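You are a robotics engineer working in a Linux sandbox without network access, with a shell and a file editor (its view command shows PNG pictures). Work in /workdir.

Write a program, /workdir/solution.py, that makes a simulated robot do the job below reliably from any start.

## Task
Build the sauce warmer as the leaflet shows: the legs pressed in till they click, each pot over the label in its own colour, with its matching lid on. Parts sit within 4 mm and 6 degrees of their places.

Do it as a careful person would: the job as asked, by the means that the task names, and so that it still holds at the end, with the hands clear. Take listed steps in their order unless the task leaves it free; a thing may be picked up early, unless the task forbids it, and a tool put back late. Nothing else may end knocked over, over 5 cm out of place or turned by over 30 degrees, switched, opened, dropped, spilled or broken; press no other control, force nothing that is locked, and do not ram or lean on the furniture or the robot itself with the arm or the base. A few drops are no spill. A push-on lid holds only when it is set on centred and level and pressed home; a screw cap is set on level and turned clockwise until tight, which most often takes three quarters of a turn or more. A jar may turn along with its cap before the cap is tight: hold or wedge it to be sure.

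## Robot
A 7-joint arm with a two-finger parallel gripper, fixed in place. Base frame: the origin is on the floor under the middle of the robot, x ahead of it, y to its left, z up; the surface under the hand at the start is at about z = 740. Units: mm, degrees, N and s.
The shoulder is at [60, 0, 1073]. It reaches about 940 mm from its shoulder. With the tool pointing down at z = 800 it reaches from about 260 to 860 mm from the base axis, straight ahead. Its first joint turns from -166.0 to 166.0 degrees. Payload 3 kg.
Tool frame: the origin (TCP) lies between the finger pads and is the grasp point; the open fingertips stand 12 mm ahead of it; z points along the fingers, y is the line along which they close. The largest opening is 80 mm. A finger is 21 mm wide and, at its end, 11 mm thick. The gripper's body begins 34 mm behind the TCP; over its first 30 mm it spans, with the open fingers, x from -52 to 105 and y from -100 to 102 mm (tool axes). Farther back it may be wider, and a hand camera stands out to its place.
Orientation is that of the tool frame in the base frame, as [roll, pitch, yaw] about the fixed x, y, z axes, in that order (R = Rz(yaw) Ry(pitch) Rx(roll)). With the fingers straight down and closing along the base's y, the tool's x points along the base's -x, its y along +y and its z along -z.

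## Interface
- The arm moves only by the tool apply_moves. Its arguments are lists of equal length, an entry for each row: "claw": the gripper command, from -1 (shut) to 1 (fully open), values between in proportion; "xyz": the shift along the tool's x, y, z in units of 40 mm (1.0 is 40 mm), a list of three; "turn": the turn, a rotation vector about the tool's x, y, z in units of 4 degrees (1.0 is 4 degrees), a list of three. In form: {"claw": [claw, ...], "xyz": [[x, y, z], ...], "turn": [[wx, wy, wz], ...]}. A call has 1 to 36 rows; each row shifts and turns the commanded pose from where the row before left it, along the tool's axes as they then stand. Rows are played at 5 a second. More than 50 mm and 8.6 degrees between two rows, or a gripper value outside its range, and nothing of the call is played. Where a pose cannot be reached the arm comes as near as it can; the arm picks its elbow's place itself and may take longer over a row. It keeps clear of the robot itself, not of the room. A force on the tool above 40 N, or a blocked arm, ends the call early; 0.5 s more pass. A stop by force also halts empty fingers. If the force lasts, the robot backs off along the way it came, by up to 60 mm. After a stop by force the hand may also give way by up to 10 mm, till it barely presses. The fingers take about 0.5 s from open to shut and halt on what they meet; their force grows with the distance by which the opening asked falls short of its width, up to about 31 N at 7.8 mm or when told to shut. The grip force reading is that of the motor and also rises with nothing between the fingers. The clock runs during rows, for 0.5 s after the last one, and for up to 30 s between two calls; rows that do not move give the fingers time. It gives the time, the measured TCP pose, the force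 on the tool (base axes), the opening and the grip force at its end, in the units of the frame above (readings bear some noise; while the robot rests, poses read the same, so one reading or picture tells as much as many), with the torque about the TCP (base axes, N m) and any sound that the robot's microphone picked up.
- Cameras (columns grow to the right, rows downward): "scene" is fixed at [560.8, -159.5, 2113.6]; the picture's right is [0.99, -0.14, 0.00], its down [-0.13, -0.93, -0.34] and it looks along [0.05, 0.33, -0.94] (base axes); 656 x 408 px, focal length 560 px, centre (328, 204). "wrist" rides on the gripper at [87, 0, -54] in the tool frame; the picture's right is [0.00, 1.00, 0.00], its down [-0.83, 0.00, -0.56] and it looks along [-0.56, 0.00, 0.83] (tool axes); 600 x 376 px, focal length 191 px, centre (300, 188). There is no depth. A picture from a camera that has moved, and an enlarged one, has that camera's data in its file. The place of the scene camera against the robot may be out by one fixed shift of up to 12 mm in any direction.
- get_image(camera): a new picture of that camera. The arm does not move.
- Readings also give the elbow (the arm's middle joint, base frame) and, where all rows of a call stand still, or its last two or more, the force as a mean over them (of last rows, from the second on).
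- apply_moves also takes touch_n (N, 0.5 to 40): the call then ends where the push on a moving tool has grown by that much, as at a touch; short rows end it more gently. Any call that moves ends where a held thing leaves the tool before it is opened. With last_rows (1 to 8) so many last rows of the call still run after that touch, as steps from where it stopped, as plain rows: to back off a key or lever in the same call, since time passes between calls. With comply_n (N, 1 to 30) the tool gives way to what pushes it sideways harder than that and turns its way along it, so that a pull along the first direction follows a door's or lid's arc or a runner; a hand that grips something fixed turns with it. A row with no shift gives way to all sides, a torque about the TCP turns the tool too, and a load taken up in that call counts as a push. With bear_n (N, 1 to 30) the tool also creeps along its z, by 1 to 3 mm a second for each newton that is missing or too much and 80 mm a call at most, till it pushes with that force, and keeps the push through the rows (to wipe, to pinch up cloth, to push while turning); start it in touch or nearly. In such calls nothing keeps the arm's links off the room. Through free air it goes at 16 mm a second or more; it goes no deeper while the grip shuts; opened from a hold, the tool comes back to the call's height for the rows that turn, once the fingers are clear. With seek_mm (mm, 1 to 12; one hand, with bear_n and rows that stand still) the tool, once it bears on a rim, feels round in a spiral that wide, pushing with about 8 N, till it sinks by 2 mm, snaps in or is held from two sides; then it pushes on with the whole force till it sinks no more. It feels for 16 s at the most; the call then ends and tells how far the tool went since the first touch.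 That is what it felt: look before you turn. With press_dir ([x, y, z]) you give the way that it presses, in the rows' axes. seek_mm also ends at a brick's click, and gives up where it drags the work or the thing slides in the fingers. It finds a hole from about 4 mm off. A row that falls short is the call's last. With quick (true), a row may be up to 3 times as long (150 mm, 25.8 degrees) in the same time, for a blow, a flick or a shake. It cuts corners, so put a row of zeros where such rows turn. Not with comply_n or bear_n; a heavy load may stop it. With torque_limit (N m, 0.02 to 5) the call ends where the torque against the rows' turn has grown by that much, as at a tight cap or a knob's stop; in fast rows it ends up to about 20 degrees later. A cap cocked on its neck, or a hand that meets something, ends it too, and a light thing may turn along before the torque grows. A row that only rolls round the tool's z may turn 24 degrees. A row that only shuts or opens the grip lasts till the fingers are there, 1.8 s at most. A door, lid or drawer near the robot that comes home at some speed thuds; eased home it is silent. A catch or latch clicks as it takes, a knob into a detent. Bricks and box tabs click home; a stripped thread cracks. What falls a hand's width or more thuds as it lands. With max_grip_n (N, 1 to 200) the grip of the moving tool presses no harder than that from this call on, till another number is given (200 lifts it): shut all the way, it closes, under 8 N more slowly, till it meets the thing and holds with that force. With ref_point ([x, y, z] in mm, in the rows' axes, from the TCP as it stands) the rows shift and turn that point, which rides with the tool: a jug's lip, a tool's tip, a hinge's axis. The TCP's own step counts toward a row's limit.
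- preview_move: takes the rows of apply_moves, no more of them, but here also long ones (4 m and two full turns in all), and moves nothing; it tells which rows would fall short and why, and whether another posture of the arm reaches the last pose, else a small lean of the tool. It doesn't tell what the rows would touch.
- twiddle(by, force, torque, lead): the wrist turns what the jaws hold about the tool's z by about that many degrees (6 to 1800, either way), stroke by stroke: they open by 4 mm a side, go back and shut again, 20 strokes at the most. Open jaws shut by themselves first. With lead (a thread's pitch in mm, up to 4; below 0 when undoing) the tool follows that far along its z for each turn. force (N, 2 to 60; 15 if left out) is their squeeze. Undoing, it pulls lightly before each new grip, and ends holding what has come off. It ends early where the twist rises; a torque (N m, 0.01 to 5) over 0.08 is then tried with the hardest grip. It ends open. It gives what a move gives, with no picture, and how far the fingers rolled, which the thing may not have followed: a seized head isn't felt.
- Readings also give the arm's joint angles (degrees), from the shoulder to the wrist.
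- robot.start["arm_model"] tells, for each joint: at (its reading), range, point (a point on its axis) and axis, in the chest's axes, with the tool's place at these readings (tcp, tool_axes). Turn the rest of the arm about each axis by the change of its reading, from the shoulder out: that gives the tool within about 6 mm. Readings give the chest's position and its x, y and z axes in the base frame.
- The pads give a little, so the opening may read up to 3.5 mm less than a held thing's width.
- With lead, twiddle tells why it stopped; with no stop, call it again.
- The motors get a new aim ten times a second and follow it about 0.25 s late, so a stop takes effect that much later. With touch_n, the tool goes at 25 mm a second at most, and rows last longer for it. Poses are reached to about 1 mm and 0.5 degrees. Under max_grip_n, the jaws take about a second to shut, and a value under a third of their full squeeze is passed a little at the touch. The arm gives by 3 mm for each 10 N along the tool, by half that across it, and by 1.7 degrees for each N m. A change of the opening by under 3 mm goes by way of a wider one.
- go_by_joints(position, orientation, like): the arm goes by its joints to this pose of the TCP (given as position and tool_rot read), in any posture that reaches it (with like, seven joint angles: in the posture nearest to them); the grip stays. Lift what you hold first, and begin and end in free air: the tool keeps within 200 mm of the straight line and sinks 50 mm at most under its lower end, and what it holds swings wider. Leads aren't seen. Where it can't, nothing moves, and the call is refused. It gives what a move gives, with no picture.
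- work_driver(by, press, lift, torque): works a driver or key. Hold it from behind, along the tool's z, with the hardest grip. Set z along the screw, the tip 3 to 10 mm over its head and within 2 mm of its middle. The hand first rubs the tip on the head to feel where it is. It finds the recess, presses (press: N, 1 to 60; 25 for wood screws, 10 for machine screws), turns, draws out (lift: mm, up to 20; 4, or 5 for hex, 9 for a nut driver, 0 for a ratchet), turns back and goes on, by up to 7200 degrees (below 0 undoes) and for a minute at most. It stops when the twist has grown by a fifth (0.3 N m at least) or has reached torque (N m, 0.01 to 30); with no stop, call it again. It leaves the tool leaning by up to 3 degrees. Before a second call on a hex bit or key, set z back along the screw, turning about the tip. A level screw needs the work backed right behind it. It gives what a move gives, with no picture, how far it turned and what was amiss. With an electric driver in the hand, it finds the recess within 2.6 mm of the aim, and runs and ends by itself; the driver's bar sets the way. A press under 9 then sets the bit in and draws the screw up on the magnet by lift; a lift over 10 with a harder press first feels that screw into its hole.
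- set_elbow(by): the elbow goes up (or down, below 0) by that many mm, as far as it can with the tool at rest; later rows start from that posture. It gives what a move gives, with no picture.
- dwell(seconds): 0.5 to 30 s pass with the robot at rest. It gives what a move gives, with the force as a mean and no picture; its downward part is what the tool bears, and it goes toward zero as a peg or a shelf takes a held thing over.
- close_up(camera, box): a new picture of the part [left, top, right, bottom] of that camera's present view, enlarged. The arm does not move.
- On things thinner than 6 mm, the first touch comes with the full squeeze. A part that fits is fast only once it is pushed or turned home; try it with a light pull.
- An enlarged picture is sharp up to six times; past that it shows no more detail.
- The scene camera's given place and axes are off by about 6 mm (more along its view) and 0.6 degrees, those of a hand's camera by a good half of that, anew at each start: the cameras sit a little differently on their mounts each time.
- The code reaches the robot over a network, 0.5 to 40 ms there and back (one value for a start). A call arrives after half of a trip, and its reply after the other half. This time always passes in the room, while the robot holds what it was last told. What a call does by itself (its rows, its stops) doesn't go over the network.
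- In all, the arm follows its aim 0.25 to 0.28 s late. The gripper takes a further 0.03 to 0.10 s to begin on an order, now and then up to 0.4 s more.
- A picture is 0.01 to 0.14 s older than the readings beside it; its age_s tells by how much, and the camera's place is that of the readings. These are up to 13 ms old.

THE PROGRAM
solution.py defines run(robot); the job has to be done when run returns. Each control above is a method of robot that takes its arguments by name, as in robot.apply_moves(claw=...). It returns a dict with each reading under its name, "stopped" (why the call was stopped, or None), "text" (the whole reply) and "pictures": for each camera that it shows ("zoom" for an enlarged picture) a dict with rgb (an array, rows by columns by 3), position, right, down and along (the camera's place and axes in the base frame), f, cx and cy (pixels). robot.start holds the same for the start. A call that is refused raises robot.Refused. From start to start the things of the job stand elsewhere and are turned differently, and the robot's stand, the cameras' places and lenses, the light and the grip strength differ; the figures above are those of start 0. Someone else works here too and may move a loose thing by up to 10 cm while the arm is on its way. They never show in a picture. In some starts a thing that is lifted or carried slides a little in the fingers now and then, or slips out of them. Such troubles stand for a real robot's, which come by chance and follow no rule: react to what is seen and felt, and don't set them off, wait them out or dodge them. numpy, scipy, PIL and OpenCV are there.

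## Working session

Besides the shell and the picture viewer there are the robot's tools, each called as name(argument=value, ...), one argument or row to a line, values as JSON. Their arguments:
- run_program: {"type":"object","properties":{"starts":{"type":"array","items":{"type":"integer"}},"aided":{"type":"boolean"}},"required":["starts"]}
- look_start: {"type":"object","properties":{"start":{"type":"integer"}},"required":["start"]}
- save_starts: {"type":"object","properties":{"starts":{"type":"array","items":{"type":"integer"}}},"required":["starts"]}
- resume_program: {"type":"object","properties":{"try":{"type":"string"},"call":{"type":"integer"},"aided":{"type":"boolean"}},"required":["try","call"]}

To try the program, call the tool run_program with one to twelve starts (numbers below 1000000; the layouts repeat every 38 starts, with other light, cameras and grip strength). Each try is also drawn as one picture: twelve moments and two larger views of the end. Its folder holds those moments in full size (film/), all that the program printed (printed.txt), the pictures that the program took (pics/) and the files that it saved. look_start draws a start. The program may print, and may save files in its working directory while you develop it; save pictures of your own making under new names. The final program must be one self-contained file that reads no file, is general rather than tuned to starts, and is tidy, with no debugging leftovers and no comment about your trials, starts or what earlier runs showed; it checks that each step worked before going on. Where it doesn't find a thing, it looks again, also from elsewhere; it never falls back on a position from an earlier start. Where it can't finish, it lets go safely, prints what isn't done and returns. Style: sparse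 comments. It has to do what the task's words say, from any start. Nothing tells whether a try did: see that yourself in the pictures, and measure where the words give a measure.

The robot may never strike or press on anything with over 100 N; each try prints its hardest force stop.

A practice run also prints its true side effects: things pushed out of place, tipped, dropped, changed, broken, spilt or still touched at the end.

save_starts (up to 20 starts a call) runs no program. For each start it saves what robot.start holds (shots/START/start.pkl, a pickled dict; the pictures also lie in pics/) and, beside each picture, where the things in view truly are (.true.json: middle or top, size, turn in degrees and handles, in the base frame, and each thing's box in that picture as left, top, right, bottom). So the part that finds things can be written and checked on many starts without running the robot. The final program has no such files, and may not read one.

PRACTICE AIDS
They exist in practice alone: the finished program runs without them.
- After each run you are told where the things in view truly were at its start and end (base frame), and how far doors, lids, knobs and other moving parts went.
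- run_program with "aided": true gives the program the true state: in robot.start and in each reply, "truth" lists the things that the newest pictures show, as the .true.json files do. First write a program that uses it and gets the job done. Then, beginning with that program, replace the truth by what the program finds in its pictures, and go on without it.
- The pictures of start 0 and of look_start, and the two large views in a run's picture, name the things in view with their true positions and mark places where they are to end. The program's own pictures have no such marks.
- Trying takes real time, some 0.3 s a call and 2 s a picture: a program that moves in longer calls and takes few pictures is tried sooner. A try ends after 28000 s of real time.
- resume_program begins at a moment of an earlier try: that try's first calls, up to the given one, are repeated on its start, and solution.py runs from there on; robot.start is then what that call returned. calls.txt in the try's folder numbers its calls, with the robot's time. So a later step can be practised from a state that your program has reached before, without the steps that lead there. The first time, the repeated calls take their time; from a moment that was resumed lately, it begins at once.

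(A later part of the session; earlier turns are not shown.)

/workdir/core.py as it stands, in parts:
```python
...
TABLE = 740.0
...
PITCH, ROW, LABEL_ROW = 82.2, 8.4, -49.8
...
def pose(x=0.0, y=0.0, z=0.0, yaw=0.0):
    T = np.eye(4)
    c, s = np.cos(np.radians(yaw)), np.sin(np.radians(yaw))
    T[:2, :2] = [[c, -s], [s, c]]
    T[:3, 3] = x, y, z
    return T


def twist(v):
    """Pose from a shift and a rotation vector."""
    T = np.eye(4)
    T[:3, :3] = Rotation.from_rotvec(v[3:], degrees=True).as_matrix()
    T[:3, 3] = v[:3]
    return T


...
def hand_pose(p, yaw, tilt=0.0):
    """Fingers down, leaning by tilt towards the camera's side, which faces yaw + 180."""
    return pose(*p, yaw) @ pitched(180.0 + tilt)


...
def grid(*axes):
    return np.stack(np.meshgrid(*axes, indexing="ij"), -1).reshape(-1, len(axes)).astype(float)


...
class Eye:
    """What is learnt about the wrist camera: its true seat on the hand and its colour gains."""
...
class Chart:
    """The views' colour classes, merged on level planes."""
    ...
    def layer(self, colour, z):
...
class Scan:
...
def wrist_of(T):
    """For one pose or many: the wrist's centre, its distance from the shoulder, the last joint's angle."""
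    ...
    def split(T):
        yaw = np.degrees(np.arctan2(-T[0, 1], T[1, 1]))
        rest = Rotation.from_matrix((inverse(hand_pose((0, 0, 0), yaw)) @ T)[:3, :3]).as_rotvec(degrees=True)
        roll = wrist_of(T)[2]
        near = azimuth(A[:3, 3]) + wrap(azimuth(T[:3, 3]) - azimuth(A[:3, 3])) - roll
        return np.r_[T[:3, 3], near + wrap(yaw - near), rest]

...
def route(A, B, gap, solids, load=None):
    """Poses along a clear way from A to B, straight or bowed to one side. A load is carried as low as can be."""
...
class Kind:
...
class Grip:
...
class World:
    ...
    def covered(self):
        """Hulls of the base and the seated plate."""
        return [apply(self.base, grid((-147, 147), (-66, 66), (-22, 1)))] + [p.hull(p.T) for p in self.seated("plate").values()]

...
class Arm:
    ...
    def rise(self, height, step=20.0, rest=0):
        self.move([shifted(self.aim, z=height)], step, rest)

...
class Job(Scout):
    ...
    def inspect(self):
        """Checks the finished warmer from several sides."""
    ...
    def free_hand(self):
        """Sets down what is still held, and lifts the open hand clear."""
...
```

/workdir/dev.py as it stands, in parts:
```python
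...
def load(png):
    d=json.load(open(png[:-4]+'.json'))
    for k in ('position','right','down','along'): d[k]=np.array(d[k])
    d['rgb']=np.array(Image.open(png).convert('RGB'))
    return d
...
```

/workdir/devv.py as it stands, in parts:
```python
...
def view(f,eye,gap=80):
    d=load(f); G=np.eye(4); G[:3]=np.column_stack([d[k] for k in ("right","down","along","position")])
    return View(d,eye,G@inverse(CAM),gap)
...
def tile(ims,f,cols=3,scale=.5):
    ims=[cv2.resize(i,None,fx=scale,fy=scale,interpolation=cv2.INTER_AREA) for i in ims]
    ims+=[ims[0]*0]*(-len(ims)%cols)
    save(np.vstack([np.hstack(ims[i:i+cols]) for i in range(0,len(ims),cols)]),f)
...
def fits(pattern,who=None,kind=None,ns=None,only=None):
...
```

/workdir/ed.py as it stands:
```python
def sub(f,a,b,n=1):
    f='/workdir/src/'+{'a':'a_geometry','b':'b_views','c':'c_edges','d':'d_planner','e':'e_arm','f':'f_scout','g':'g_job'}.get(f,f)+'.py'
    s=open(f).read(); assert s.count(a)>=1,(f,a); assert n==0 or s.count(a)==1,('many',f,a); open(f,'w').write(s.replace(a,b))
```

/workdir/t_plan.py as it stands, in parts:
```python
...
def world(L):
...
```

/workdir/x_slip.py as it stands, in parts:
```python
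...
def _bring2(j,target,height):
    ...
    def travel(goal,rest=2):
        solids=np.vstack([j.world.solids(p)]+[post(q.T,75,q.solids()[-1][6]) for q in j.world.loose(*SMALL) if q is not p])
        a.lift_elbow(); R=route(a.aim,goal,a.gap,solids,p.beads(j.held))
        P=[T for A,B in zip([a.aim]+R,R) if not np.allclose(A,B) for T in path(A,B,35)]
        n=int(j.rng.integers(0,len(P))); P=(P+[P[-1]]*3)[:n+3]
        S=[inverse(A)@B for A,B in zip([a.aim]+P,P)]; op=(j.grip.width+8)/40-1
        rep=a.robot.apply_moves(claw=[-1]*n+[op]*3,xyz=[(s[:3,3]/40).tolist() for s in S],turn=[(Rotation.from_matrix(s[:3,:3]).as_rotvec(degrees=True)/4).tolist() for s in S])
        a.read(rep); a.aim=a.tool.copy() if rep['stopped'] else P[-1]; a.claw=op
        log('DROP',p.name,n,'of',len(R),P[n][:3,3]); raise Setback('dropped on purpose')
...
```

run_program(
  starts=[157,162,163,165,166,168,170,171],
  aided=true,
)

```text
start 157: the program ran to its end; ended at 406 s after 285 calls; force stops 0; side effects: none; picture: runs/041_start157/film.png
truly, at the start (base frame, mm): slate base middle [244.0, 540.0, 751.0], turned -45.0 degrees; warmer plate middle [-7.0, 794.0, 758.0], turned 43.0 degrees; tealight middle [261.0, 324.0, 748.0], turned -57.0 degrees; red sauce pot middle [620.0, 465.0, 765.0], turned 99.0 degrees; red pot lid middle [371.0, 325.0, 759.0], turned 136.0 degrees; tealight middle [181.0, 440.0, 748.0], turned 90.0 degrees; black sauce pot middle [360.0, 585.0, 765.0], turned -43.0 degrees; black pot lid middle [540.0, 180.0, 755.0], turned 37.0 degrees; tealight middle [212.0, 365.0, 748.0], turned 78.0 degrees; pink sauce pot middle [484.0, 110.0, 765.0], turned 57.0 degrees; pink pot lid middle [470.0, 276.0, 759.0], turned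 -129.0 degrees; warmer leg middle [3.0, 653.0, 800.0], turned 133.0 degrees; warmer leg middle [46.0, 694.0, 800.0], turned 133.0 degrees; warmer leg middle [90.0, 735.0, 800.0], turned 133.0 degrees; warmer leg middle [133.0, 776.0, 800.0], turned 133.0 degrees; green pot tray middle [467.0, 318.0, 747.0], turned -45.0 degrees
truly, at the end (base frame, mm): slate base middle [244.0, 540.0, 751.0], turned -45.0 degrees; warmer plate middle [71.0, 728.0, 768.0], turned 19.0 degrees; red sauce pot middle [620.0, 465.0, 765.0], turned 99.0 degrees; tealight middle [191.0, 603.0, 764.0], turned 101.0 degrees; black sauce pot middle [360.0, 585.0, 765.0], turned -43.0 degrees; black pot lid middle [540.0, 180.0, 755.0], turned 37.0 degrees; pink sauce pot middle [484.0, 110.0, 765.0], turned 57.0 degrees; warmer leg middle [186.0, 657.0, 800.0], turned 120.0 degrees; warmer leg middle [138.0, 609.0, 800.0], turned 130.0 degrees; green leg tray middle [17.0, 769.0, 753.0], turned -47.0 degrees; green napkin middle [122.0, 1100.0, 755.0]; warmer leaflet middle [477.0, 738.0, 873.0], turned -40.0 degrees
gave up ('plate', 0)
Not done: plate 1

start 162: the program ran to its end; ended at 424 s after 301 calls; force stops 0; side effects: none; picture: runs/041_start162/film.png
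truly, at the start (base frame, mm): slate base middle [517.0, 49.0, 751.0], turned -94.0 degrees; warmer plate middle [507.0, 440.0, 758.0], turned -7.0 degrees; tealight middle [624.0, -209.0, 752.0], turned 24.0 degrees; red sauce pot middle [523.0, -402.0, 765.0], turned 49.0 degrees; red pot lid middle [364.0, -65.0, 755.0], turned -69.0 degrees; tealight middle [370.0, 12.0, 748.0], turned 91.0 degrees; black sauce pot middle [434.0, -171.0, 769.0], turned -103.0 degrees; black pot lid middle [360.0, -409.0, 755.0], turned 124.0 degrees; tealight middle [715.0, -355.0, 748.0], turned 107.0 degrees; pink sauce pot middle [383.0, -264.0, 769.0], turned -17.0 degrees; pink pot lid middle [488.0, -285.0, 759.0], turned 156.0 degrees; warmer leg middle [404.0, 342.0, 800.0], turned 83.0 degrees; warmer leg middle [463.0, 335.0, 800.0], turned 83.0 degrees; warmer leg middle [523.0, 327.0, 800.0], turned 83.0 degrees; warmer leg middle [582.0, 319.0, 800.0], turned 83.0 degrees; green leg tray middle [502.0, 405.0, 753.0], turned -97.0 degrees
truly, at the end (base frame, mm): slate base middle [517.0, 49.0, 751.0], turned -94.0 degrees; warmer plate middle [522.0, 324.0, 768.0], turned -33.0 degrees; red sauce pot middle [523.0, -402.0, 765.0], turned 49.0 degrees; black pot lid middle [360.0, -409.0, 755.0], turned 124.0 degrees; tealight middle [531.0, 131.0, 764.0], turned 153.0 degrees; pink pot lid middle [488.0, -285.0, 759.0], turned 156.0 degrees; warmer leg middle [551.0, -77.0, 800.0], turned 27.0 degrees; warmer leg middle [500.0, 175.0, 800.0], turned 70.0 degrees; green leg tray middle [502.0, 405.0, 753.0], turned -97.0 degrees; green napkin middle [814.0, 541.0, 755.0]
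gave up ('plate', 0)
Not done: plate 1

start 163: the program ran to its end; ended at 374 s after 264 calls; force stops 0; side effects: none; picture: runs/041_start163/film.png
truly, at the start (base frame, mm): slate base middle [375.0, 446.0, 751.0], turned -142.0 degrees; warmer plate middle [196.0, 664.0, 758.0], turned 41.0 degrees; tealight middle [582.0, 474.0, 748.0], turned 17.0 degrees; red sauce pot middle [675.0, 291.0, 769.0], turned -39.0 degrees; red pot lid middle [781.0, 235.0, 759.0], turned -35.0 degrees; tealight middle [660.0, 404.0, 748.0], turned -48.0 degrees; black sauce pot middle [801.0, 78.0, 765.0], turned 68.0 degrees; black pot lid middle [696.0, -6.0, 755.0], turned 138.0 degrees; tealight middle [421.0, 185.0, 748.0], turned 20.0 degrees; pink sauce pot middle [589.0, 109.0, 769.0], turned 22.0 degrees; pink pot lid middle [401.0, 277.0, 755.0], turned 90.0 degrees; warmer leg middle [201.0, 522.0, 800.0], turned 131.0 degrees; warmer leg middle [246.0, 561.0, 800.0], turned 131.0 degrees; warmer leg middle [291.0, 601.0, 800.0], turned 131.0 degrees; warmer leg middle [336.0, 640.0, 800.0], turned 131.0 degrees; green pot tray middle [679.0, 183.0, 747.0], turned -46.0 degrees
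truly, at the end (base frame, mm): slate base middle [376.0, 445.0, 751.0], turned -142.0 degrees; warmer plate middle [381.0, 440.0, 842.0], turned 38.0 degrees; tealight middle [381.0, 438.0, 764.0], turned 30.0 degrees; tealight middle [318.0, 388.0, 764.0], turned -25.0 degrees; black sauce pot middle [801.0, 78.0, 765.0], turned 68.0 degrees; tealight middle [447.0, 490.0, 764.0], turned 44.0 degrees; pink pot lid middle [401.0, 277.0, 755.0], turned 90.0 degrees; warmer leg middle [458.0, 542.0, 800.0], turned 113.0 degrees; warmer leg middle [500.0, 488.0, 800.0], turned 128.0 degrees; warmer leg middle [262.0, 389.0, 800.0], turned 123.0 degrees; warmer leg middle [304.0, 335.0, 800.0], turned 133.0 degrees; warmer leaflet middle [608.0, 655.0, 873.0], turned -47.0 degrees; green leg tray middle [216.0, 641.0, 753.0], turned -49.0 degrees
Done.

start 165: the program ran to its end; ended at 314 s after 226 calls; force stops 0; side effects: none; picture: runs/041_start165/film.png
truly, at the start (base frame, mm): slate base middle [452.0, 417.0, 751.0], turned -22.0 degrees; warmer plate middle [164.0, 623.0, 758.0], turned 46.0 degrees; tealight middle [610.0, 225.0, 752.0], turned 115.0 degrees; red sauce pot middle [664.0, 47.0, 769.0], turned 101.0 degrees; red pot lid middle [853.0, 122.0, 755.0], turned 129.0 degrees; tealight middle [319.0, 257.0, 748.0], turned 9.0 degrees; black sauce pot middle [675.0, 289.0, 769.0], turned -16.0 degrees; black pot lid middle [540.0, 89.0, 759.0], turned 99.0 degrees; tealight middle [454.0, 71.0, 748.0], turned 35.0 degrees; pink sauce pot middle [815.0, 259.0, 765.0], turned 104.0 degrees; pink pot lid middle [636.0, 148.0, 759.0], turned 135.0 degrees; warmer leg middle [181.0, 482.0, 800.0], turned 136.0 degrees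; warmer leg middle [222.0, 525.0, 800.0], turned 136.0 degrees; warmer leg middle [264.0, 568.0, 800.0], turned 136.0 degrees; warmer leg middle [305.0, 612.0, 800.0], turned 136.0 degrees; green pot tray middle [643.0, 141.0, 747.0], turned -45.0 degrees
truly, at the end (base frame, mm): slate base middle [451.0, 417.0, 751.0], turned -22.0 degrees; warmer plate middle [455.0, 426.0, 842.0], turned -22.0 degrees; tealight middle [531.0, 394.0, 764.0], turned 132.0 degrees; red sauce pot middle [664.0, 47.0, 769.0], turned 101.0 degrees; red pot lid middle [853.0, 122.0, 755.0], turned 129.0 degrees; tealight middle [378.0, 457.0, 764.0], turned 21.0 degrees; black sauce pot middle [675.0, 289.0, 769.0], turned -17.0 degrees; black pot lid middle [540.0, 89.0, 759.0], turned 99.0 degrees; tealight middle [454.0, 426.0, 764.0], turned 73.0 degrees; pink sauce pot middle [815.0, 259.0, 765.0], turned 104.0 degrees; pink pot lid middle [636.0, 148.0, 759.0], turned 135.0 degrees; warmer leg middle [327.0, 441.0, 800.0], turned 117.0 degrees; warmer leg middle [353.0, 504.0, 800.0], turned 122.0 degrees; warmer leg middle [556.0, 347.0, 800.0], turned 102.0 degrees; warmer leg middle [582.0, 410.0, 800.0], turned 107.0 degrees; warmer leaflet middle [650.0, 593.0, 873.0], turned -44.0 degrees
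Done.

start 166: the program ran to its end; ended at 1035 s after 572 calls; force stops 0; side effects: wm plate on the floor; picture: runs/041_start166/film.png
truly, at the start (base frame, mm): slate base middle [382.0, 326.0, 751.0], turned -45.0 degrees; warmer plate middle [128.0, 555.0, 758.0], turned 49.0 degrees; tealight middle [377.0, 135.0, 748.0], turned -174.0 degrees; red sauce pot middle [629.0, -97.0, 765.0], turned -121.0 degrees; red pot lid middle [535.0, 363.0, 755.0], turned -132.0 degrees; tealight middle [397.0, 457.0, 748.0], turned 105.0 degrees; black sauce pot middle [728.0, 19.0, 765.0], turned -109.0 degrees; black pot lid middle [548.0, 54.0, 759.0], turned 162.0 degrees; tealight middle [444.0, 11.0, 748.0], turned -53.0 degrees; pink sauce pot middle [622.0, 125.0, 769.0], turned -52.0 degrees; pink pot lid middle [320.0, 226.0, 755.0], turned 164.0 degrees; warmer leg middle [153.0, 415.0, 800.0], turned 139.0 degrees; warmer leg middle [192.0, 460.0, 800.0], turned 139.0 degrees; warmer leg middle [231.0, 506.0, 800.0], turned 139.0 degrees; warmer leg middle [270.0, 551.0, 800.0], turned 139.0 degrees; green pot tray middle [608.0, 106.0, 747.0], turned -45.0 degrees
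truly, at the end (base frame, mm): slate base middle [381.0, 324.0, 751.0], turned -45.0 degrees; warmer plate middle [1.0, 265.0, 40.0], turned -139.0 degrees; tealight middle [329.0, 388.0, 764.0], turned -145.0 degrees; red sauce pot middle [629.0, -97.0, 765.0], turned -121.0 degrees; red pot lid middle [483.0, 406.0, 755.0], turned -132.0 degrees; tealight middle [387.0, 330.0, 764.0], turned 95.0 degrees; black sauce pot middle [728.0, 19.0, 765.0], turned -109.0 degrees; black pot lid middle [548.0, 54.0, 759.0], turned 162.0 degrees; tealight middle [446.0, 272.0, 764.0], turned -18.0 degrees; pink sauce pot middle [622.0, 125.0, 769.0], turned -52.0 degrees; pink pot lid middle [320.0, 226.0, 755.0], turned 164.0 degrees; warmer leg middle [276.0, 394.0, 800.0], turned 127.0 degrees; warmer leg middle [324.0, 442.0, 800.0], turned 126.0 degrees; warmer leg middle [451.0, 219.0, 800.0], turned 95.0 degrees; warmer leg middle [499.0, 267.0, 800.0], turned 100.0 degrees; warmer leaflet middle [565.0, 567.0, 873.0], turned -50.0 degrees
gave up ('plate', 0)
Not done: plate 1

start 168: the program ran to its end; ended at 430 s after 286 calls; force stops 0; side effects: none; picture: runs/041_start168/film.png
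truly, at the start (base frame, mm): slate base middle [453.0, 255.0, 751.0], turned -45.0 degrees; warmer plate middle [210.0, 514.0, 758.0], turned 43.0 degrees; tealight middle [328.0, 225.0, 748.0], turned -95.0 degrees; red sauce pot middle [763.0, 103.0, 769.0], turned 90.0 degrees; red pot lid middle [449.0, 72.0, 755.0], turned -26.0 degrees; tealight middle [553.0, 364.0, 748.0], turned -63.0 degrees; black sauce pot middle [855.0, -11.0, 765.0], turned 44.0 degrees; black pot lid middle [684.0, -190.0, 755.0], turned -151.0 degrees; tealight middle [543.0, 18.0, 752.0], turned -67.0 degrees; pink sauce pot middle [816.0, 198.0, 765.0], turned 80.0 degrees; pink pot lid middle [665.0, 24.0, 759.0], turned 52.0 degrees; warmer leg middle [219.0, 372.0, 800.0], turned 133.0 degrees; warmer leg middle [263.0, 413.0, 800.0], turned 133.0 degrees; warmer leg middle [307.0, 454.0, 800.0], turned 133.0 degrees; warmer leg middle [350.0, 494.0, 800.0], turned 133.0 degrees; green pot tray middle [679.0, 35.0, 747.0], turned -45.0 degrees
truly, at the end (base frame, mm): slate base middle [452.0, 254.0, 751.0], turned -45.0 degrees; warmer plate middle [407.0, 307.0, 774.0], turned -20.0 degrees; tealight middle [400.0, 318.0, 764.0], turned -93.0 degrees; red sauce pot middle [763.0, 103.0, 769.0], turned 90.0 degrees; tealight middle [458.0, 260.0, 764.0], turned -70.0 degrees; black sauce pot middle [855.0, -11.0, 765.0], turned 44.0 degrees; black pot lid middle [684.0, -190.0, 755.0], turned -151.0 degrees; tealight middle [516.0, 201.0, 764.0], turned -46.0 degrees; pink sauce pot middle [816.0, 198.0, 765.0], turned 80.0 degrees; pink pot lid middle [665.0, 24.0, 759.0], turned 52.0 degrees; warmer leg middle [347.0, 325.0, 800.0], turned 116.0 degrees; warmer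 leg middle [395.0, 372.0, 800.0], turned 114.0 degrees; warmer leg middle [521.0, 148.0, 800.0], turned 89.0 degrees; warmer leg middle [570.0, 196.0, 800.0], turned 94.0 degrees; warmer leaflet middle [624.0, 523.0, 873.0], turned -47.0 degrees; green leg tray middle [233.0, 488.0, 753.0], turned -47.0 degrees
gave up ('plate', 0)
Not done: plate 1

start 170: the program ran to its end; ended at 311 s after 220 calls; force stops 0; side effects: none; picture: runs/041_start170/film.png
truly, at the start (base frame, mm): slate base middle [476.0, 465.0, 751.0], turned -40.0 degrees; warmer plate middle [162.0, 734.0, 758.0], turned 47.0 degrees; tealight middle [337.0, 350.0, 748.0], turned 66.0 degrees; red sauce pot middle [725.0, 223.0, 769.0], turned 153.0 degrees; red pot lid middle [828.0, 364.0, 755.0], turned -92.0 degrees; tealight middle [837.0, 172.0, 748.0], turned -173.0 degrees; black sauce pot middle [802.0, 266.0, 769.0], turned 135.0 degrees; black pot lid middle [435.0, 307.0, 755.0], turned 164.0 degrees; tealight middle [559.0, 540.0, 748.0], turned -136.0 degrees; pink sauce pot middle [735.0, 86.0, 765.0], turned -60.0 degrees; pink pot lid middle [631.0, 260.0, 759.0], turned 56.0 degrees; warmer leg middle [180.0, 593.0, 800.0], turned 137.0 degrees; warmer leg middle [222.0, 637.0, 800.0], turned 137.0 degrees; warmer leg middle [263.0, 681.0, 800.0], turned 137.0 degrees; warmer leg middle [304.0, 724.0, 800.0], turned 137.0 degrees; green pot tray middle [679.0, 247.0, 747.0], turned -45.0 degrees
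truly, at the end (base frame, mm): slate base middle [476.0, 465.0, 751.0], turned -40.0 degrees; warmer plate middle [482.0, 472.0, 842.0], turned -40.0 degrees; tealight middle [420.0, 525.0, 764.0], turned 72.0 degrees; red sauce pot middle [725.0, 223.0, 769.0], turned 153.0 degrees; red pot lid middle [609.0, 177.0, 759.0], turned -137.0 degrees; black sauce pot middle [802.0, 266.0, 769.0], turned 135.0 degrees; black pot lid middle [435.0, 307.0, 755.0], turned 164.0 degrees; tealight middle [482.0, 472.0, 764.0], turned -136.0 degrees; pink sauce pot middle [735.0, 86.0, 765.0], turned -60.0 degrees; pink pot lid middle [631.0, 260.0, 759.0], turned 56.0 degrees; warmer leg middle [365.0, 526.0, 800.0], turned 120.0 degrees; warmer leg middle [409.0, 578.0, 800.0], turned 120.0 degrees; warmer leg middle [555.0, 366.0, 800.0], turned 100.0 degrees; warmer leg middle [599.0, 418.0, 800.0], turned 105.0 degrees; warmer leaflet middle [622.0, 709.0, 873.0], turned -37.0 degrees; green leg tray middle [188.0, 710.0, 753.0], turned -43.0 degrees
Done.

start 171: the program ran to its end; ended at 549 s after 357 calls; force stops 0; side effects: none; picture: runs/041_start171/film.png
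truly, at the start (base frame, mm): slate base middle [373.0, 498.0, 751.0], turned -47.0 degrees; warmer plate middle [128.0, 717.0, 758.0], turned 45.0 degrees; tealight middle [603.0, 320.0, 752.0], turned -69.0 degrees; red sauce pot middle [680.0, 88.0, 765.0], turned 135.0 degrees; red pot lid middle [693.0, 345.0, 759.0], turned 99.0 degrees; tealight middle [582.0, 244.0, 752.0], turned 6.0 degrees; black sauce pot middle [539.0, 168.0, 769.0], turned -154.0 degrees; black pot lid middle [267.0, 396.0, 755.0], turned 79.0 degrees; tealight middle [501.0, 536.0, 748.0], turned 98.0 degrees; pink sauce pot middle [664.0, 207.0, 769.0], turned -16.0 degrees; pink pot lid middle [587.0, 469.0, 755.0], turned 26.0 degrees; warmer leg middle [141.0, 575.0, 800.0], turned 135.0 degrees; warmer leg middle [184.0, 618.0, 800.0], turned 135.0 degrees; warmer leg middle [227.0, 660.0, 800.0], turned 135.0 degrees; warmer leg middle [269.0, 702.0, 800.0], turned 135.0 degrees; green pot tray middle [608.0, 247.0, 747.0], turned -45.0 degrees
truly, at the end (base frame, mm): slate base middle [373.0, 497.0, 751.0], turned -47.0 degrees; warmer plate middle [336.0, 581.0, 803.0], turned -16.0 degrees; tealight middle [435.0, 443.0, 764.0], turned -51.0 degrees; red sauce pot middle [680.0, 88.0, 765.0], turned 135.0 degrees; red pot lid middle [693.0, 345.0, 759.0], turned 99.0 degrees; tealight middle [380.0, 502.0, 764.0], turned 38.0 degrees; black sauce pot middle [539.0, 168.0, 769.0], turned -154.0 degrees; black pot lid middle [267.0, 396.0, 755.0], turned 79.0 degrees; tealight middle [323.0, 563.0, 764.0], turned 112.0 degrees; pink sauce pot middle [664.0, 207.0, 769.0], turned -17.0 degrees; pink pot lid middle [587.0, 469.0, 755.0], turned 26.0 degrees; warmer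 leg middle [269.0, 570.0, 800.0], turned 122.0 degrees; warmer leg middle [319.0, 617.0, 800.0], turned 123.0 degrees; warmer leg middle [440.0, 390.0, 800.0], turned 104.0 degrees; warmer leg middle [489.0, 437.0, 800.0], turned 109.0 degrees; warmer leaflet middle [585.0, 709.0, 873.0], turned -47.0 degrees
gave up ('plate', 0)
Not done: plate 1
```

```bash
cd /workdir && for s in 157 162 168 171; do echo == $s; awk '/DROP/{f=1} f' runs/041_start$s/log.txt | grep -v -E "candidate|seek|confirm|\] tray|legs|warmer 0" | sed -E 's/ +/ /g; s/ was \[[^]]*\]//' | cut -c1-150 | head -24; done
```

```text
== 157
[183 239s] DROP plate 3 of 14 [ 26.59 718.44 837.52]
[183 239s] SETBACK dropped on purpose
[200 261s] suspect plate 0.75 [ 65.5 739.33] 742.00
[206 273s] hunt plate 0.85 [ 69.93 727.59 766.42] 0.45 19.41
[206 273s] SETBACK there is no room to grip the plate
[224 302s] suspect plate 0.75 [ 65.54 739.35] 742.00
[230 314s] hunt plate 0.88 [ 69.8 727.58 766.17] 0.48 19.42
[230 314s] SETBACK there is no room to grip the plate
[249 344s] suspect plate 0.74 [ 65.5 739.58] 742.00
[256 356s] hunt plate 0.87 [ 69.7 727.58 766.4 ] 0.42 19.41
[256 356s] SETBACK there is no room to grip the plate
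[274 384s] suspect plate 0.75 [ 65.63 739.32] 742.00
[282 398s] hunt plate 0.86 [ 69.82 727.48 766.45] 0.38 19.41
[282 398s] SETBACK there is no room to grip the plate
[285 406s] GIVEUP ('plate', 0)
[285 406s] end
== 162
[195 254s] DROP plate 5 of 15 [484.96 336.41 882.82]
[195 254s] SETBACK dropped on purpose
[213 277s] suspect plate 0.82 [524.22 332.4 ] 742.00
[220 290s] hunt plate 0.94 [522.12 324.35 765.84] 0.29 -32.82
[220 290s] SETBACK there is no room to grip the plate
[237 317s] suspect plate 0.82 [523.93 332.57] 742.00
[246 333s] hunt plate 0.97 [521.94 324.38 766.08] 0.26 -32.75
[246 333s] SETBACK there is no room to grip the plate
[263 359s] suspect plate 0.82 [523.89 332.49] 742.00
[272 374s] hunt plate 0.96 [521.9 324.46 765.83] 0.28 -32.78
[272 374s] SETBACK there is no room to grip the plate
[289 401s] suspect plate 0.82 [523.93 332.36] 742.00
[298 416s] hunt plate 0.96 [522.02 324.34 765.81] 0.33 -32.80
[298 416s] SETBACK there is no room to grip the plate
[301 424s] GIVEUP ('plate', 0)
[301 424s] end
== 168
[172 226s] DROP plate 12 of 16 [433.68 297.84 882.75]
[172 226s] SETBACK dropped on purpose
[173 227s] TRUTH warmer plate [407.0, 307.0, 774.0] yaw -20.00 tilt 0 tcp [467.8 254.1 885.1]
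[188 248s] suspect plate 0.56 [-92.07 457.52] 742.00
[197 264s] hunt plate 0.46 [-91.89 479.08 767.49] 54.62 -53.85
[197 264s] suspect plate 0.56 [407.75 309.51] 762.00
[204 283s] hunt plate 0.84 [406.72 307.51 772.46] 0.74 -19.79
[204 283s] SETBACK there is no room to grip the plate
[220 309s] suspect plate 0.54 [408.14 309.56] 762.00
[227 322s] hunt plate 0.85 [406.56 307.51 772.15] 1.09 -19.82
[227 322s] SETBACK there is no room to grip the plate
[243 348s] suspect plate 0.56 [-91.94 457.36] 742.00
[252 364s] hunt plate 0.48 [-95.78 502.53 748.89] 55.23 -26.86
[252 364s] suspect plate 0.55 [407.96 309.59] 762.00
[259 384s] hunt plate 0.78 [406.55 307.59 772.35] 1.15 -19.76
[259 384s] SETBACK there is no room to grip the plate
[277 410s] suspect plate 0.54 [-93.7 458.45] 742.00
[283 422s] hunt plate 0.86 [406.62 307.64 772.3 ] 1.08 -19.82
[283 422s] SETBACK there is no room to grip the plate
[286 430s] GIVEUP ('plate', 0)
[286 430s] end
== 171
[177 233s] DROP plate 10 of 14 [288.01 572.56 882.65]
[177 233s] SETBACK dropped on purpose
[194 256s] suspect plate 0.49 [489.25 860.77] 742.00
[201 270s] hunt plate 0.36 [368.35 560.58 814.28] 61.29 -35.11
[211 291s] suspect plate 0.49 [489.25 860.77] 742.00
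[219 306s] hunt plate 0.36 [381.47 550.95 825.45] 61.07 -37.52
[219 306s] SETBACK no plate was found
[238 334s] suspect plate 0.49 [488.87 860.96] 742.00
[246 348s] hunt plate 0.35 [379.79 550.34 826.84] 60.61 -35.49
[258 372s] suspect plate 0.49 [488.87 860.96] 742.00
[266 387s] hunt plate 0.34 [374.31 555.36 816.73] 59.19 -36.03
[266 387s] SETBACK no plate was found
[283 414s] suspect plate 0.49 [488.59 861.17] 742.00
[291 428s] hunt plate 0.41 [380.75 554.2 819.78] 62.27 -40.04
[303 451s] suspect plate 0.49 [488.59 861.17] 742.00
[311 467s] hunt plate 0.35 [378.99 554.32 821.2 ] 61.17 -35.13
[311 467s] SETBACK no plate was found
[329 493s] suspect plate 0.49 [489.12 860.88] 742.00
[335 505s] hunt plate 0.35 [392.48 551.5 813.27] 60.24 -38.84
[346 527s] suspect plate 0.49 [489.12 860.88] 742.00
[354 543s] hunt plate 0.52 [375.88 556.94 819.21] 62.12 -35.06
[354 543s] SETBACK no plate was found
[357 549s] GIVEUP ('plate', 0)
[357 549s] end
```

```bash
cd /workdir && awk '/DROP/{f=1} f' runs/041_start166/log.txt | grep -E "DROP|TRUTH|SETBACK" | sed -E 's/ +/ /g; s/ was \[[^]]*\]//' | cut -c1-150 | head -8; python3 - <<'E'
from ed import sub
sub('d','''"plate": Kind((), (-10,), 29.8, (44,)''','''"plate": Kind((), (-10, 1), 29.8, (44,)''')
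sub('d','''            for side, yaw in grid((-1, 1), (0, 180)):
                yield Grip(hand_pose((side * PITCH / 2, 0, spec.tips[0] + drop), yaw + 90, tilt), 29.8, 44, cost)
                yield Grip(hand_pose((0, side * 35.5, spec.tips[0] + drop), yaw, tilt), 18.7, 34, cost + 3)
''','''            for side, yaw, (i, tip) in product((-1, 1), (0, 180), enumerate(spec.tips)):
                yield Grip(hand_pose((side * PITCH / 2, 0, tip + drop), yaw + 90, tilt), 29.8, 44, cost + 12 * i)
                yield Grip(hand_pose((0, side * 35.5, tip + drop), yaw, tilt), 18.7, 34, cost + 12 * i + 3)
''')
sub('g','''height - 25, 11 if part.kind == "plate" else 1.5)''','''height - 25, max(13 - relative[2, 3], 1.5))''')
E
cat > t_tab.py <<'E'
from devv import *
import sys
np.set_printoptions(suppress=True,precision=0,linewidth=200)
ims=[]
for d in sorted(glob.glob('runs/03[68]_start*')):
    try: F=pickle.load(open(d+'/fits.pkl','rb'))
    except FileNotFoundError: continue
    files=[f for f in sorted(glob.glob(d+'/pics/*.png'),key=lambda f:int(f.split('/')[-1].split('_')[0])) if not f.split('/')[-1].startswith('000_') and 'scene' not in f]
    eye=Eye(); eye.mount,eye.gain=F[-1]['mount'],F[-1]['gain']
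    V=[view(f,eye) for f in files[:6]]
    base=F[0]['out'][0]; ch=Chart(V,base[:2,3],660,3)
    m=(ch.layer('wood+green',TABLE)>0.7).astype(np.uint8)
    m=cv2.morphologyEx(m,cv2.MORPH_OPEN,np.ones((9,9),np.uint8))
    hull=cv2.convexHull(ch.xy[m>0].astype(np.float32))
    im=np.dstack([ch.layer('wood+green',TABLE)*200]*3).astype(np.uint8)
    cv2.polylines(im,[((hull-ch.origin)/3).astype(np.int32)],True,(255,255,0),2)
    C=pickle.load(open(d+'/calls.pkl','rb')); last=None; D=[]
    for n,name,kw,r in C:
        if name=='apply_moves' and last is not None and kw['claw'][0]==-1 and len(kw['claw'])>5 and 'touch_n' not in kw and 'max_grip_n' not in kw:
            T=pose(*last['position']); T[:3,:3]=Rotation.from_euler('xyz',last['tool_rot'],degrees=True).as_matrix(); P=[]
            for x,w in zip(kw['xyz'],kw['turn']): T=T@twist(np.r_[np.array(x)*40,np.array(w)*4]); P.append(T[:2,3])
            dd=[cv2.pointPolygonTest(hull,tuple(map(float,p)),True) for p in P]; D+=dd
            cv2.polylines(im,[((np.array(P)-ch.origin)/3).astype(np.int32)],False,(255,0,0),2)
        if 'position' in r: last=r
    D=np.array(D); print(d[5:],len(D),(D<0).sum(),(D<40).sum(),(D<80).sum()); ims.append(im[::-1])
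tile(ims,'tmp/h.png',6,.5)
E
python3 build.py devlog.py x_slip.py; python3 t_tab.py
```

```text
[193 265s] DROP plate 9 of 16 [160.12 328.51 793.3 ]
[193 265s] SETBACK dropped on purpose
[194 265s] TRUTH warmer plate [19.0, 233.0, 80.0] yaw -131.00 tilt 145 tcp [205.7 296.3 792.9]
[195 267s] TRUTH warmer plate [14.0, 242.0, 75.0] yaw -131.00 tilt 144 tcp [205.7 296.3 792.9]
[211 295s] TRUTH warmer plate [13.0, 245.0, 74.0] yaw -132.00 tilt 144 tcp [-70.4 429.7 867.6]
[238 353s] TRUTH warmer plate [13.0, 247.0, 74.0] yaw -132.00 tilt 143 tcp [388.5 332.3 965.6]
[254 382s] TRUTH warmer plate [13.0, 248.0, 73.0] yaw -132.00 tilt 144 tcp [ 620.7 -46.9 1090.1]
[256 392s] TRUTH warmer plate [13.0, 249.0, 73.0] yaw -132.00 tilt 143 tcp [-70.4 432.7 867.3]
036_start152 264 0 0 9
036_start154 248 0 2 22
036_start159 349 0 18 38
036_start160 158 0 0 3
036_start170 251 0 2 17
036_start173 251 0 0 7
036_start175 235 0 3 17
036_start176 263 0 0 15
036_start178 251 0 1 18
036_start183 257 0 1 22
036_start185 252 0 0 12
036_start187 259 0 4 27
038_start153 255 0 2 5
038_start155 245 0 2 30
038_start156 220 0 0 3
038_start159 239 0 0 9
038_start161 238 0 4 14
038_start167 263 0 2 7
038_start172 237 0 0 5
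038_start182 244 0 4 32
038_start184 224 0 2 23
038_start186 249 0 3 19
038_start188 247 0 0 15
038_start189 239 0 0 17
```

View /workdir/tmp/h.png

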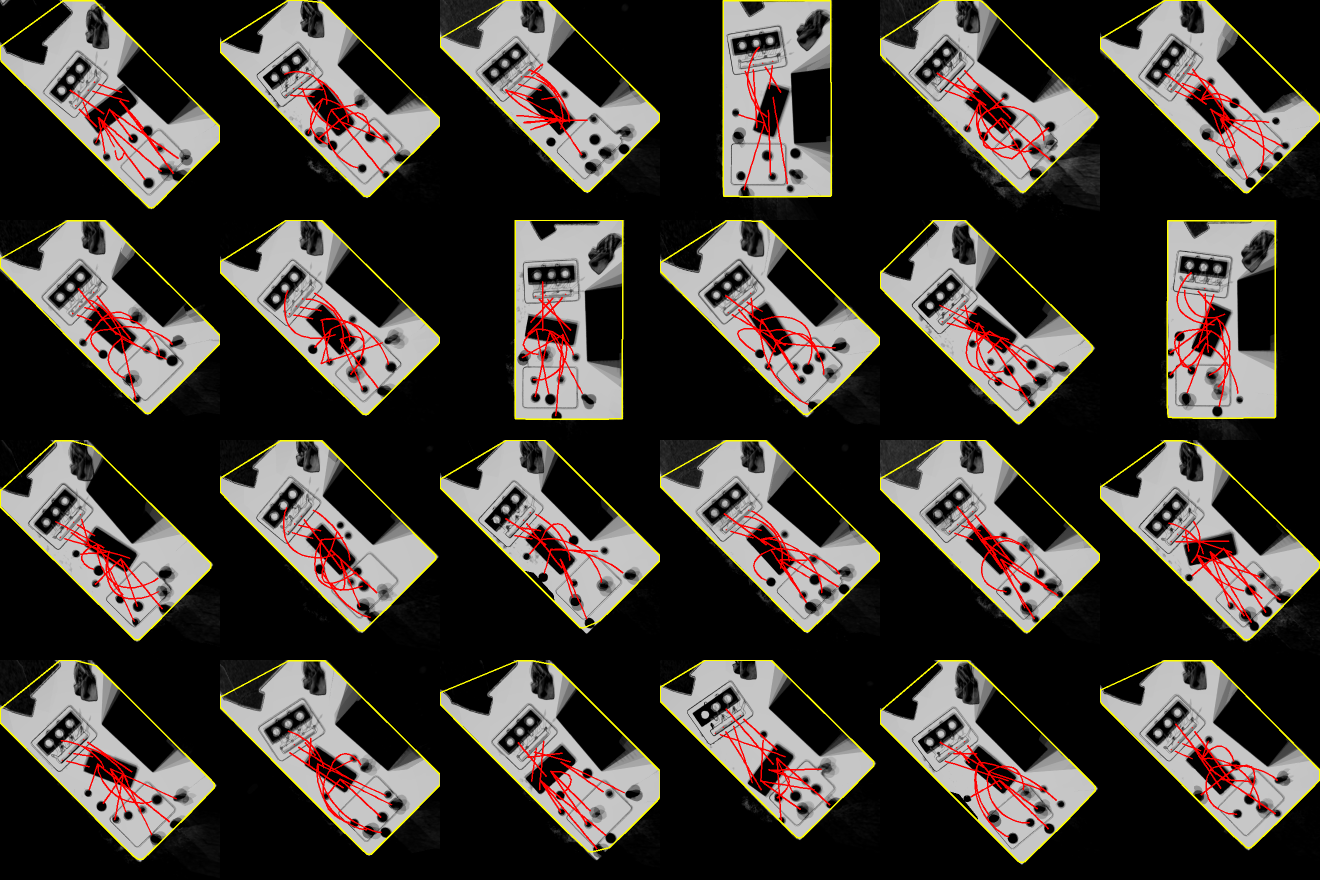

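```bash
cd /workdir && python3 - <<'E'
from ed import sub
sub('d','''def route(A, B, gap, solids, load=None):
    """Poses along a clear way from A to B, straight or bowed to one side. A load is carried as low as can be."""
''','''def route(A, B, gap, solids, load=None, table=None):
    """Poses along a clear way from A to B, straight or bowed to one side. A load is carried low, and off the table's edge."""
''')
sub('d','''            stretch = wrist_of(poses)[1]
            if stretch.max() < 715 and stretch.min() > 220:
                best = min(best, (lifts.mean() + 0.2 * abs(bow), list(poses)), key=lambda b: b[0])
''','''            stretch, cost = wrist_of(poses)[1], lifts.mean() + 0.2 * abs(bow)
            if load is not None:
                cost += 1.5 * np.mean([max(110 - cv2.pointPolygonTest(table, T[:2, 3].tolist(), True), 0) for T in poses])
            if stretch.max() < 715 and stretch.min() > 220:
                best = min(best, (cost, list(poses)), key=lambda b: b[0])
''')
sub('d','self.base = self.rack = self.leaflet = None','self.base = self.rack = self.leaflet = self.table = None')
sub('f','self.arm.gap, solids, load), 35, rest)','self.arm.gap, solids, load, self.world.table), 35, rest)')
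sub('f','''                self.find_trays(views)
''','''                self.find_table()
                self.find_trays(views)
''')
sub('f','''    def find_trays(self, views):''','''    def find_table(self):
        top = cv2.erode((self.chart.layer("wood+green", TABLE) > 0.7).astype(np.uint8), np.ones((9, 9), np.uint8)) > 0
        self.world.table = cv2.convexHull(np.vstack([self.chart.xy[top], self.world.covered()[0][:, :2]]).astype(np.float32))

    def find_trays(self, views):''')
sub('g','''                self.inspect()
                return True
''','''                self.inspect()
                self.free_hand()
                return True
''')
E
sed -i 's/R=route(a.aim,goal,a.gap,solids,p.beads(j.held))/R=route(a.aim,goal,a.gap,solids,p.beads(j.held),j.world.table)/' x_slip.py
python3 build.py devlog.py x_slip.py; grep -n "route(" *.py | grep -v -E "^(core|solution)" | cut -c1-100
```

```text
t_route.py:13:        t=time.time(); R=np.array(route(shifted(g.tool,z=35),shifted(tool,z=ENTRY[kind
x_slip.py:12:        a.lift_elbow(); R=route(a.aim,goal,a.gap,solids,p.beads(j.held),j.world.table)
```

```bash
cd /workdir && python3 - <<'E'
from ed import sub
sub('g','''                self.inspect()
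                self.free_hand()
                return True
''','''                self.inspect()
                with suppress(Setback):
                    self.arm.rise(80)
                return True
''')
E
python3 build.py devlog.py x_slip.py
```

```text
(no output)
```

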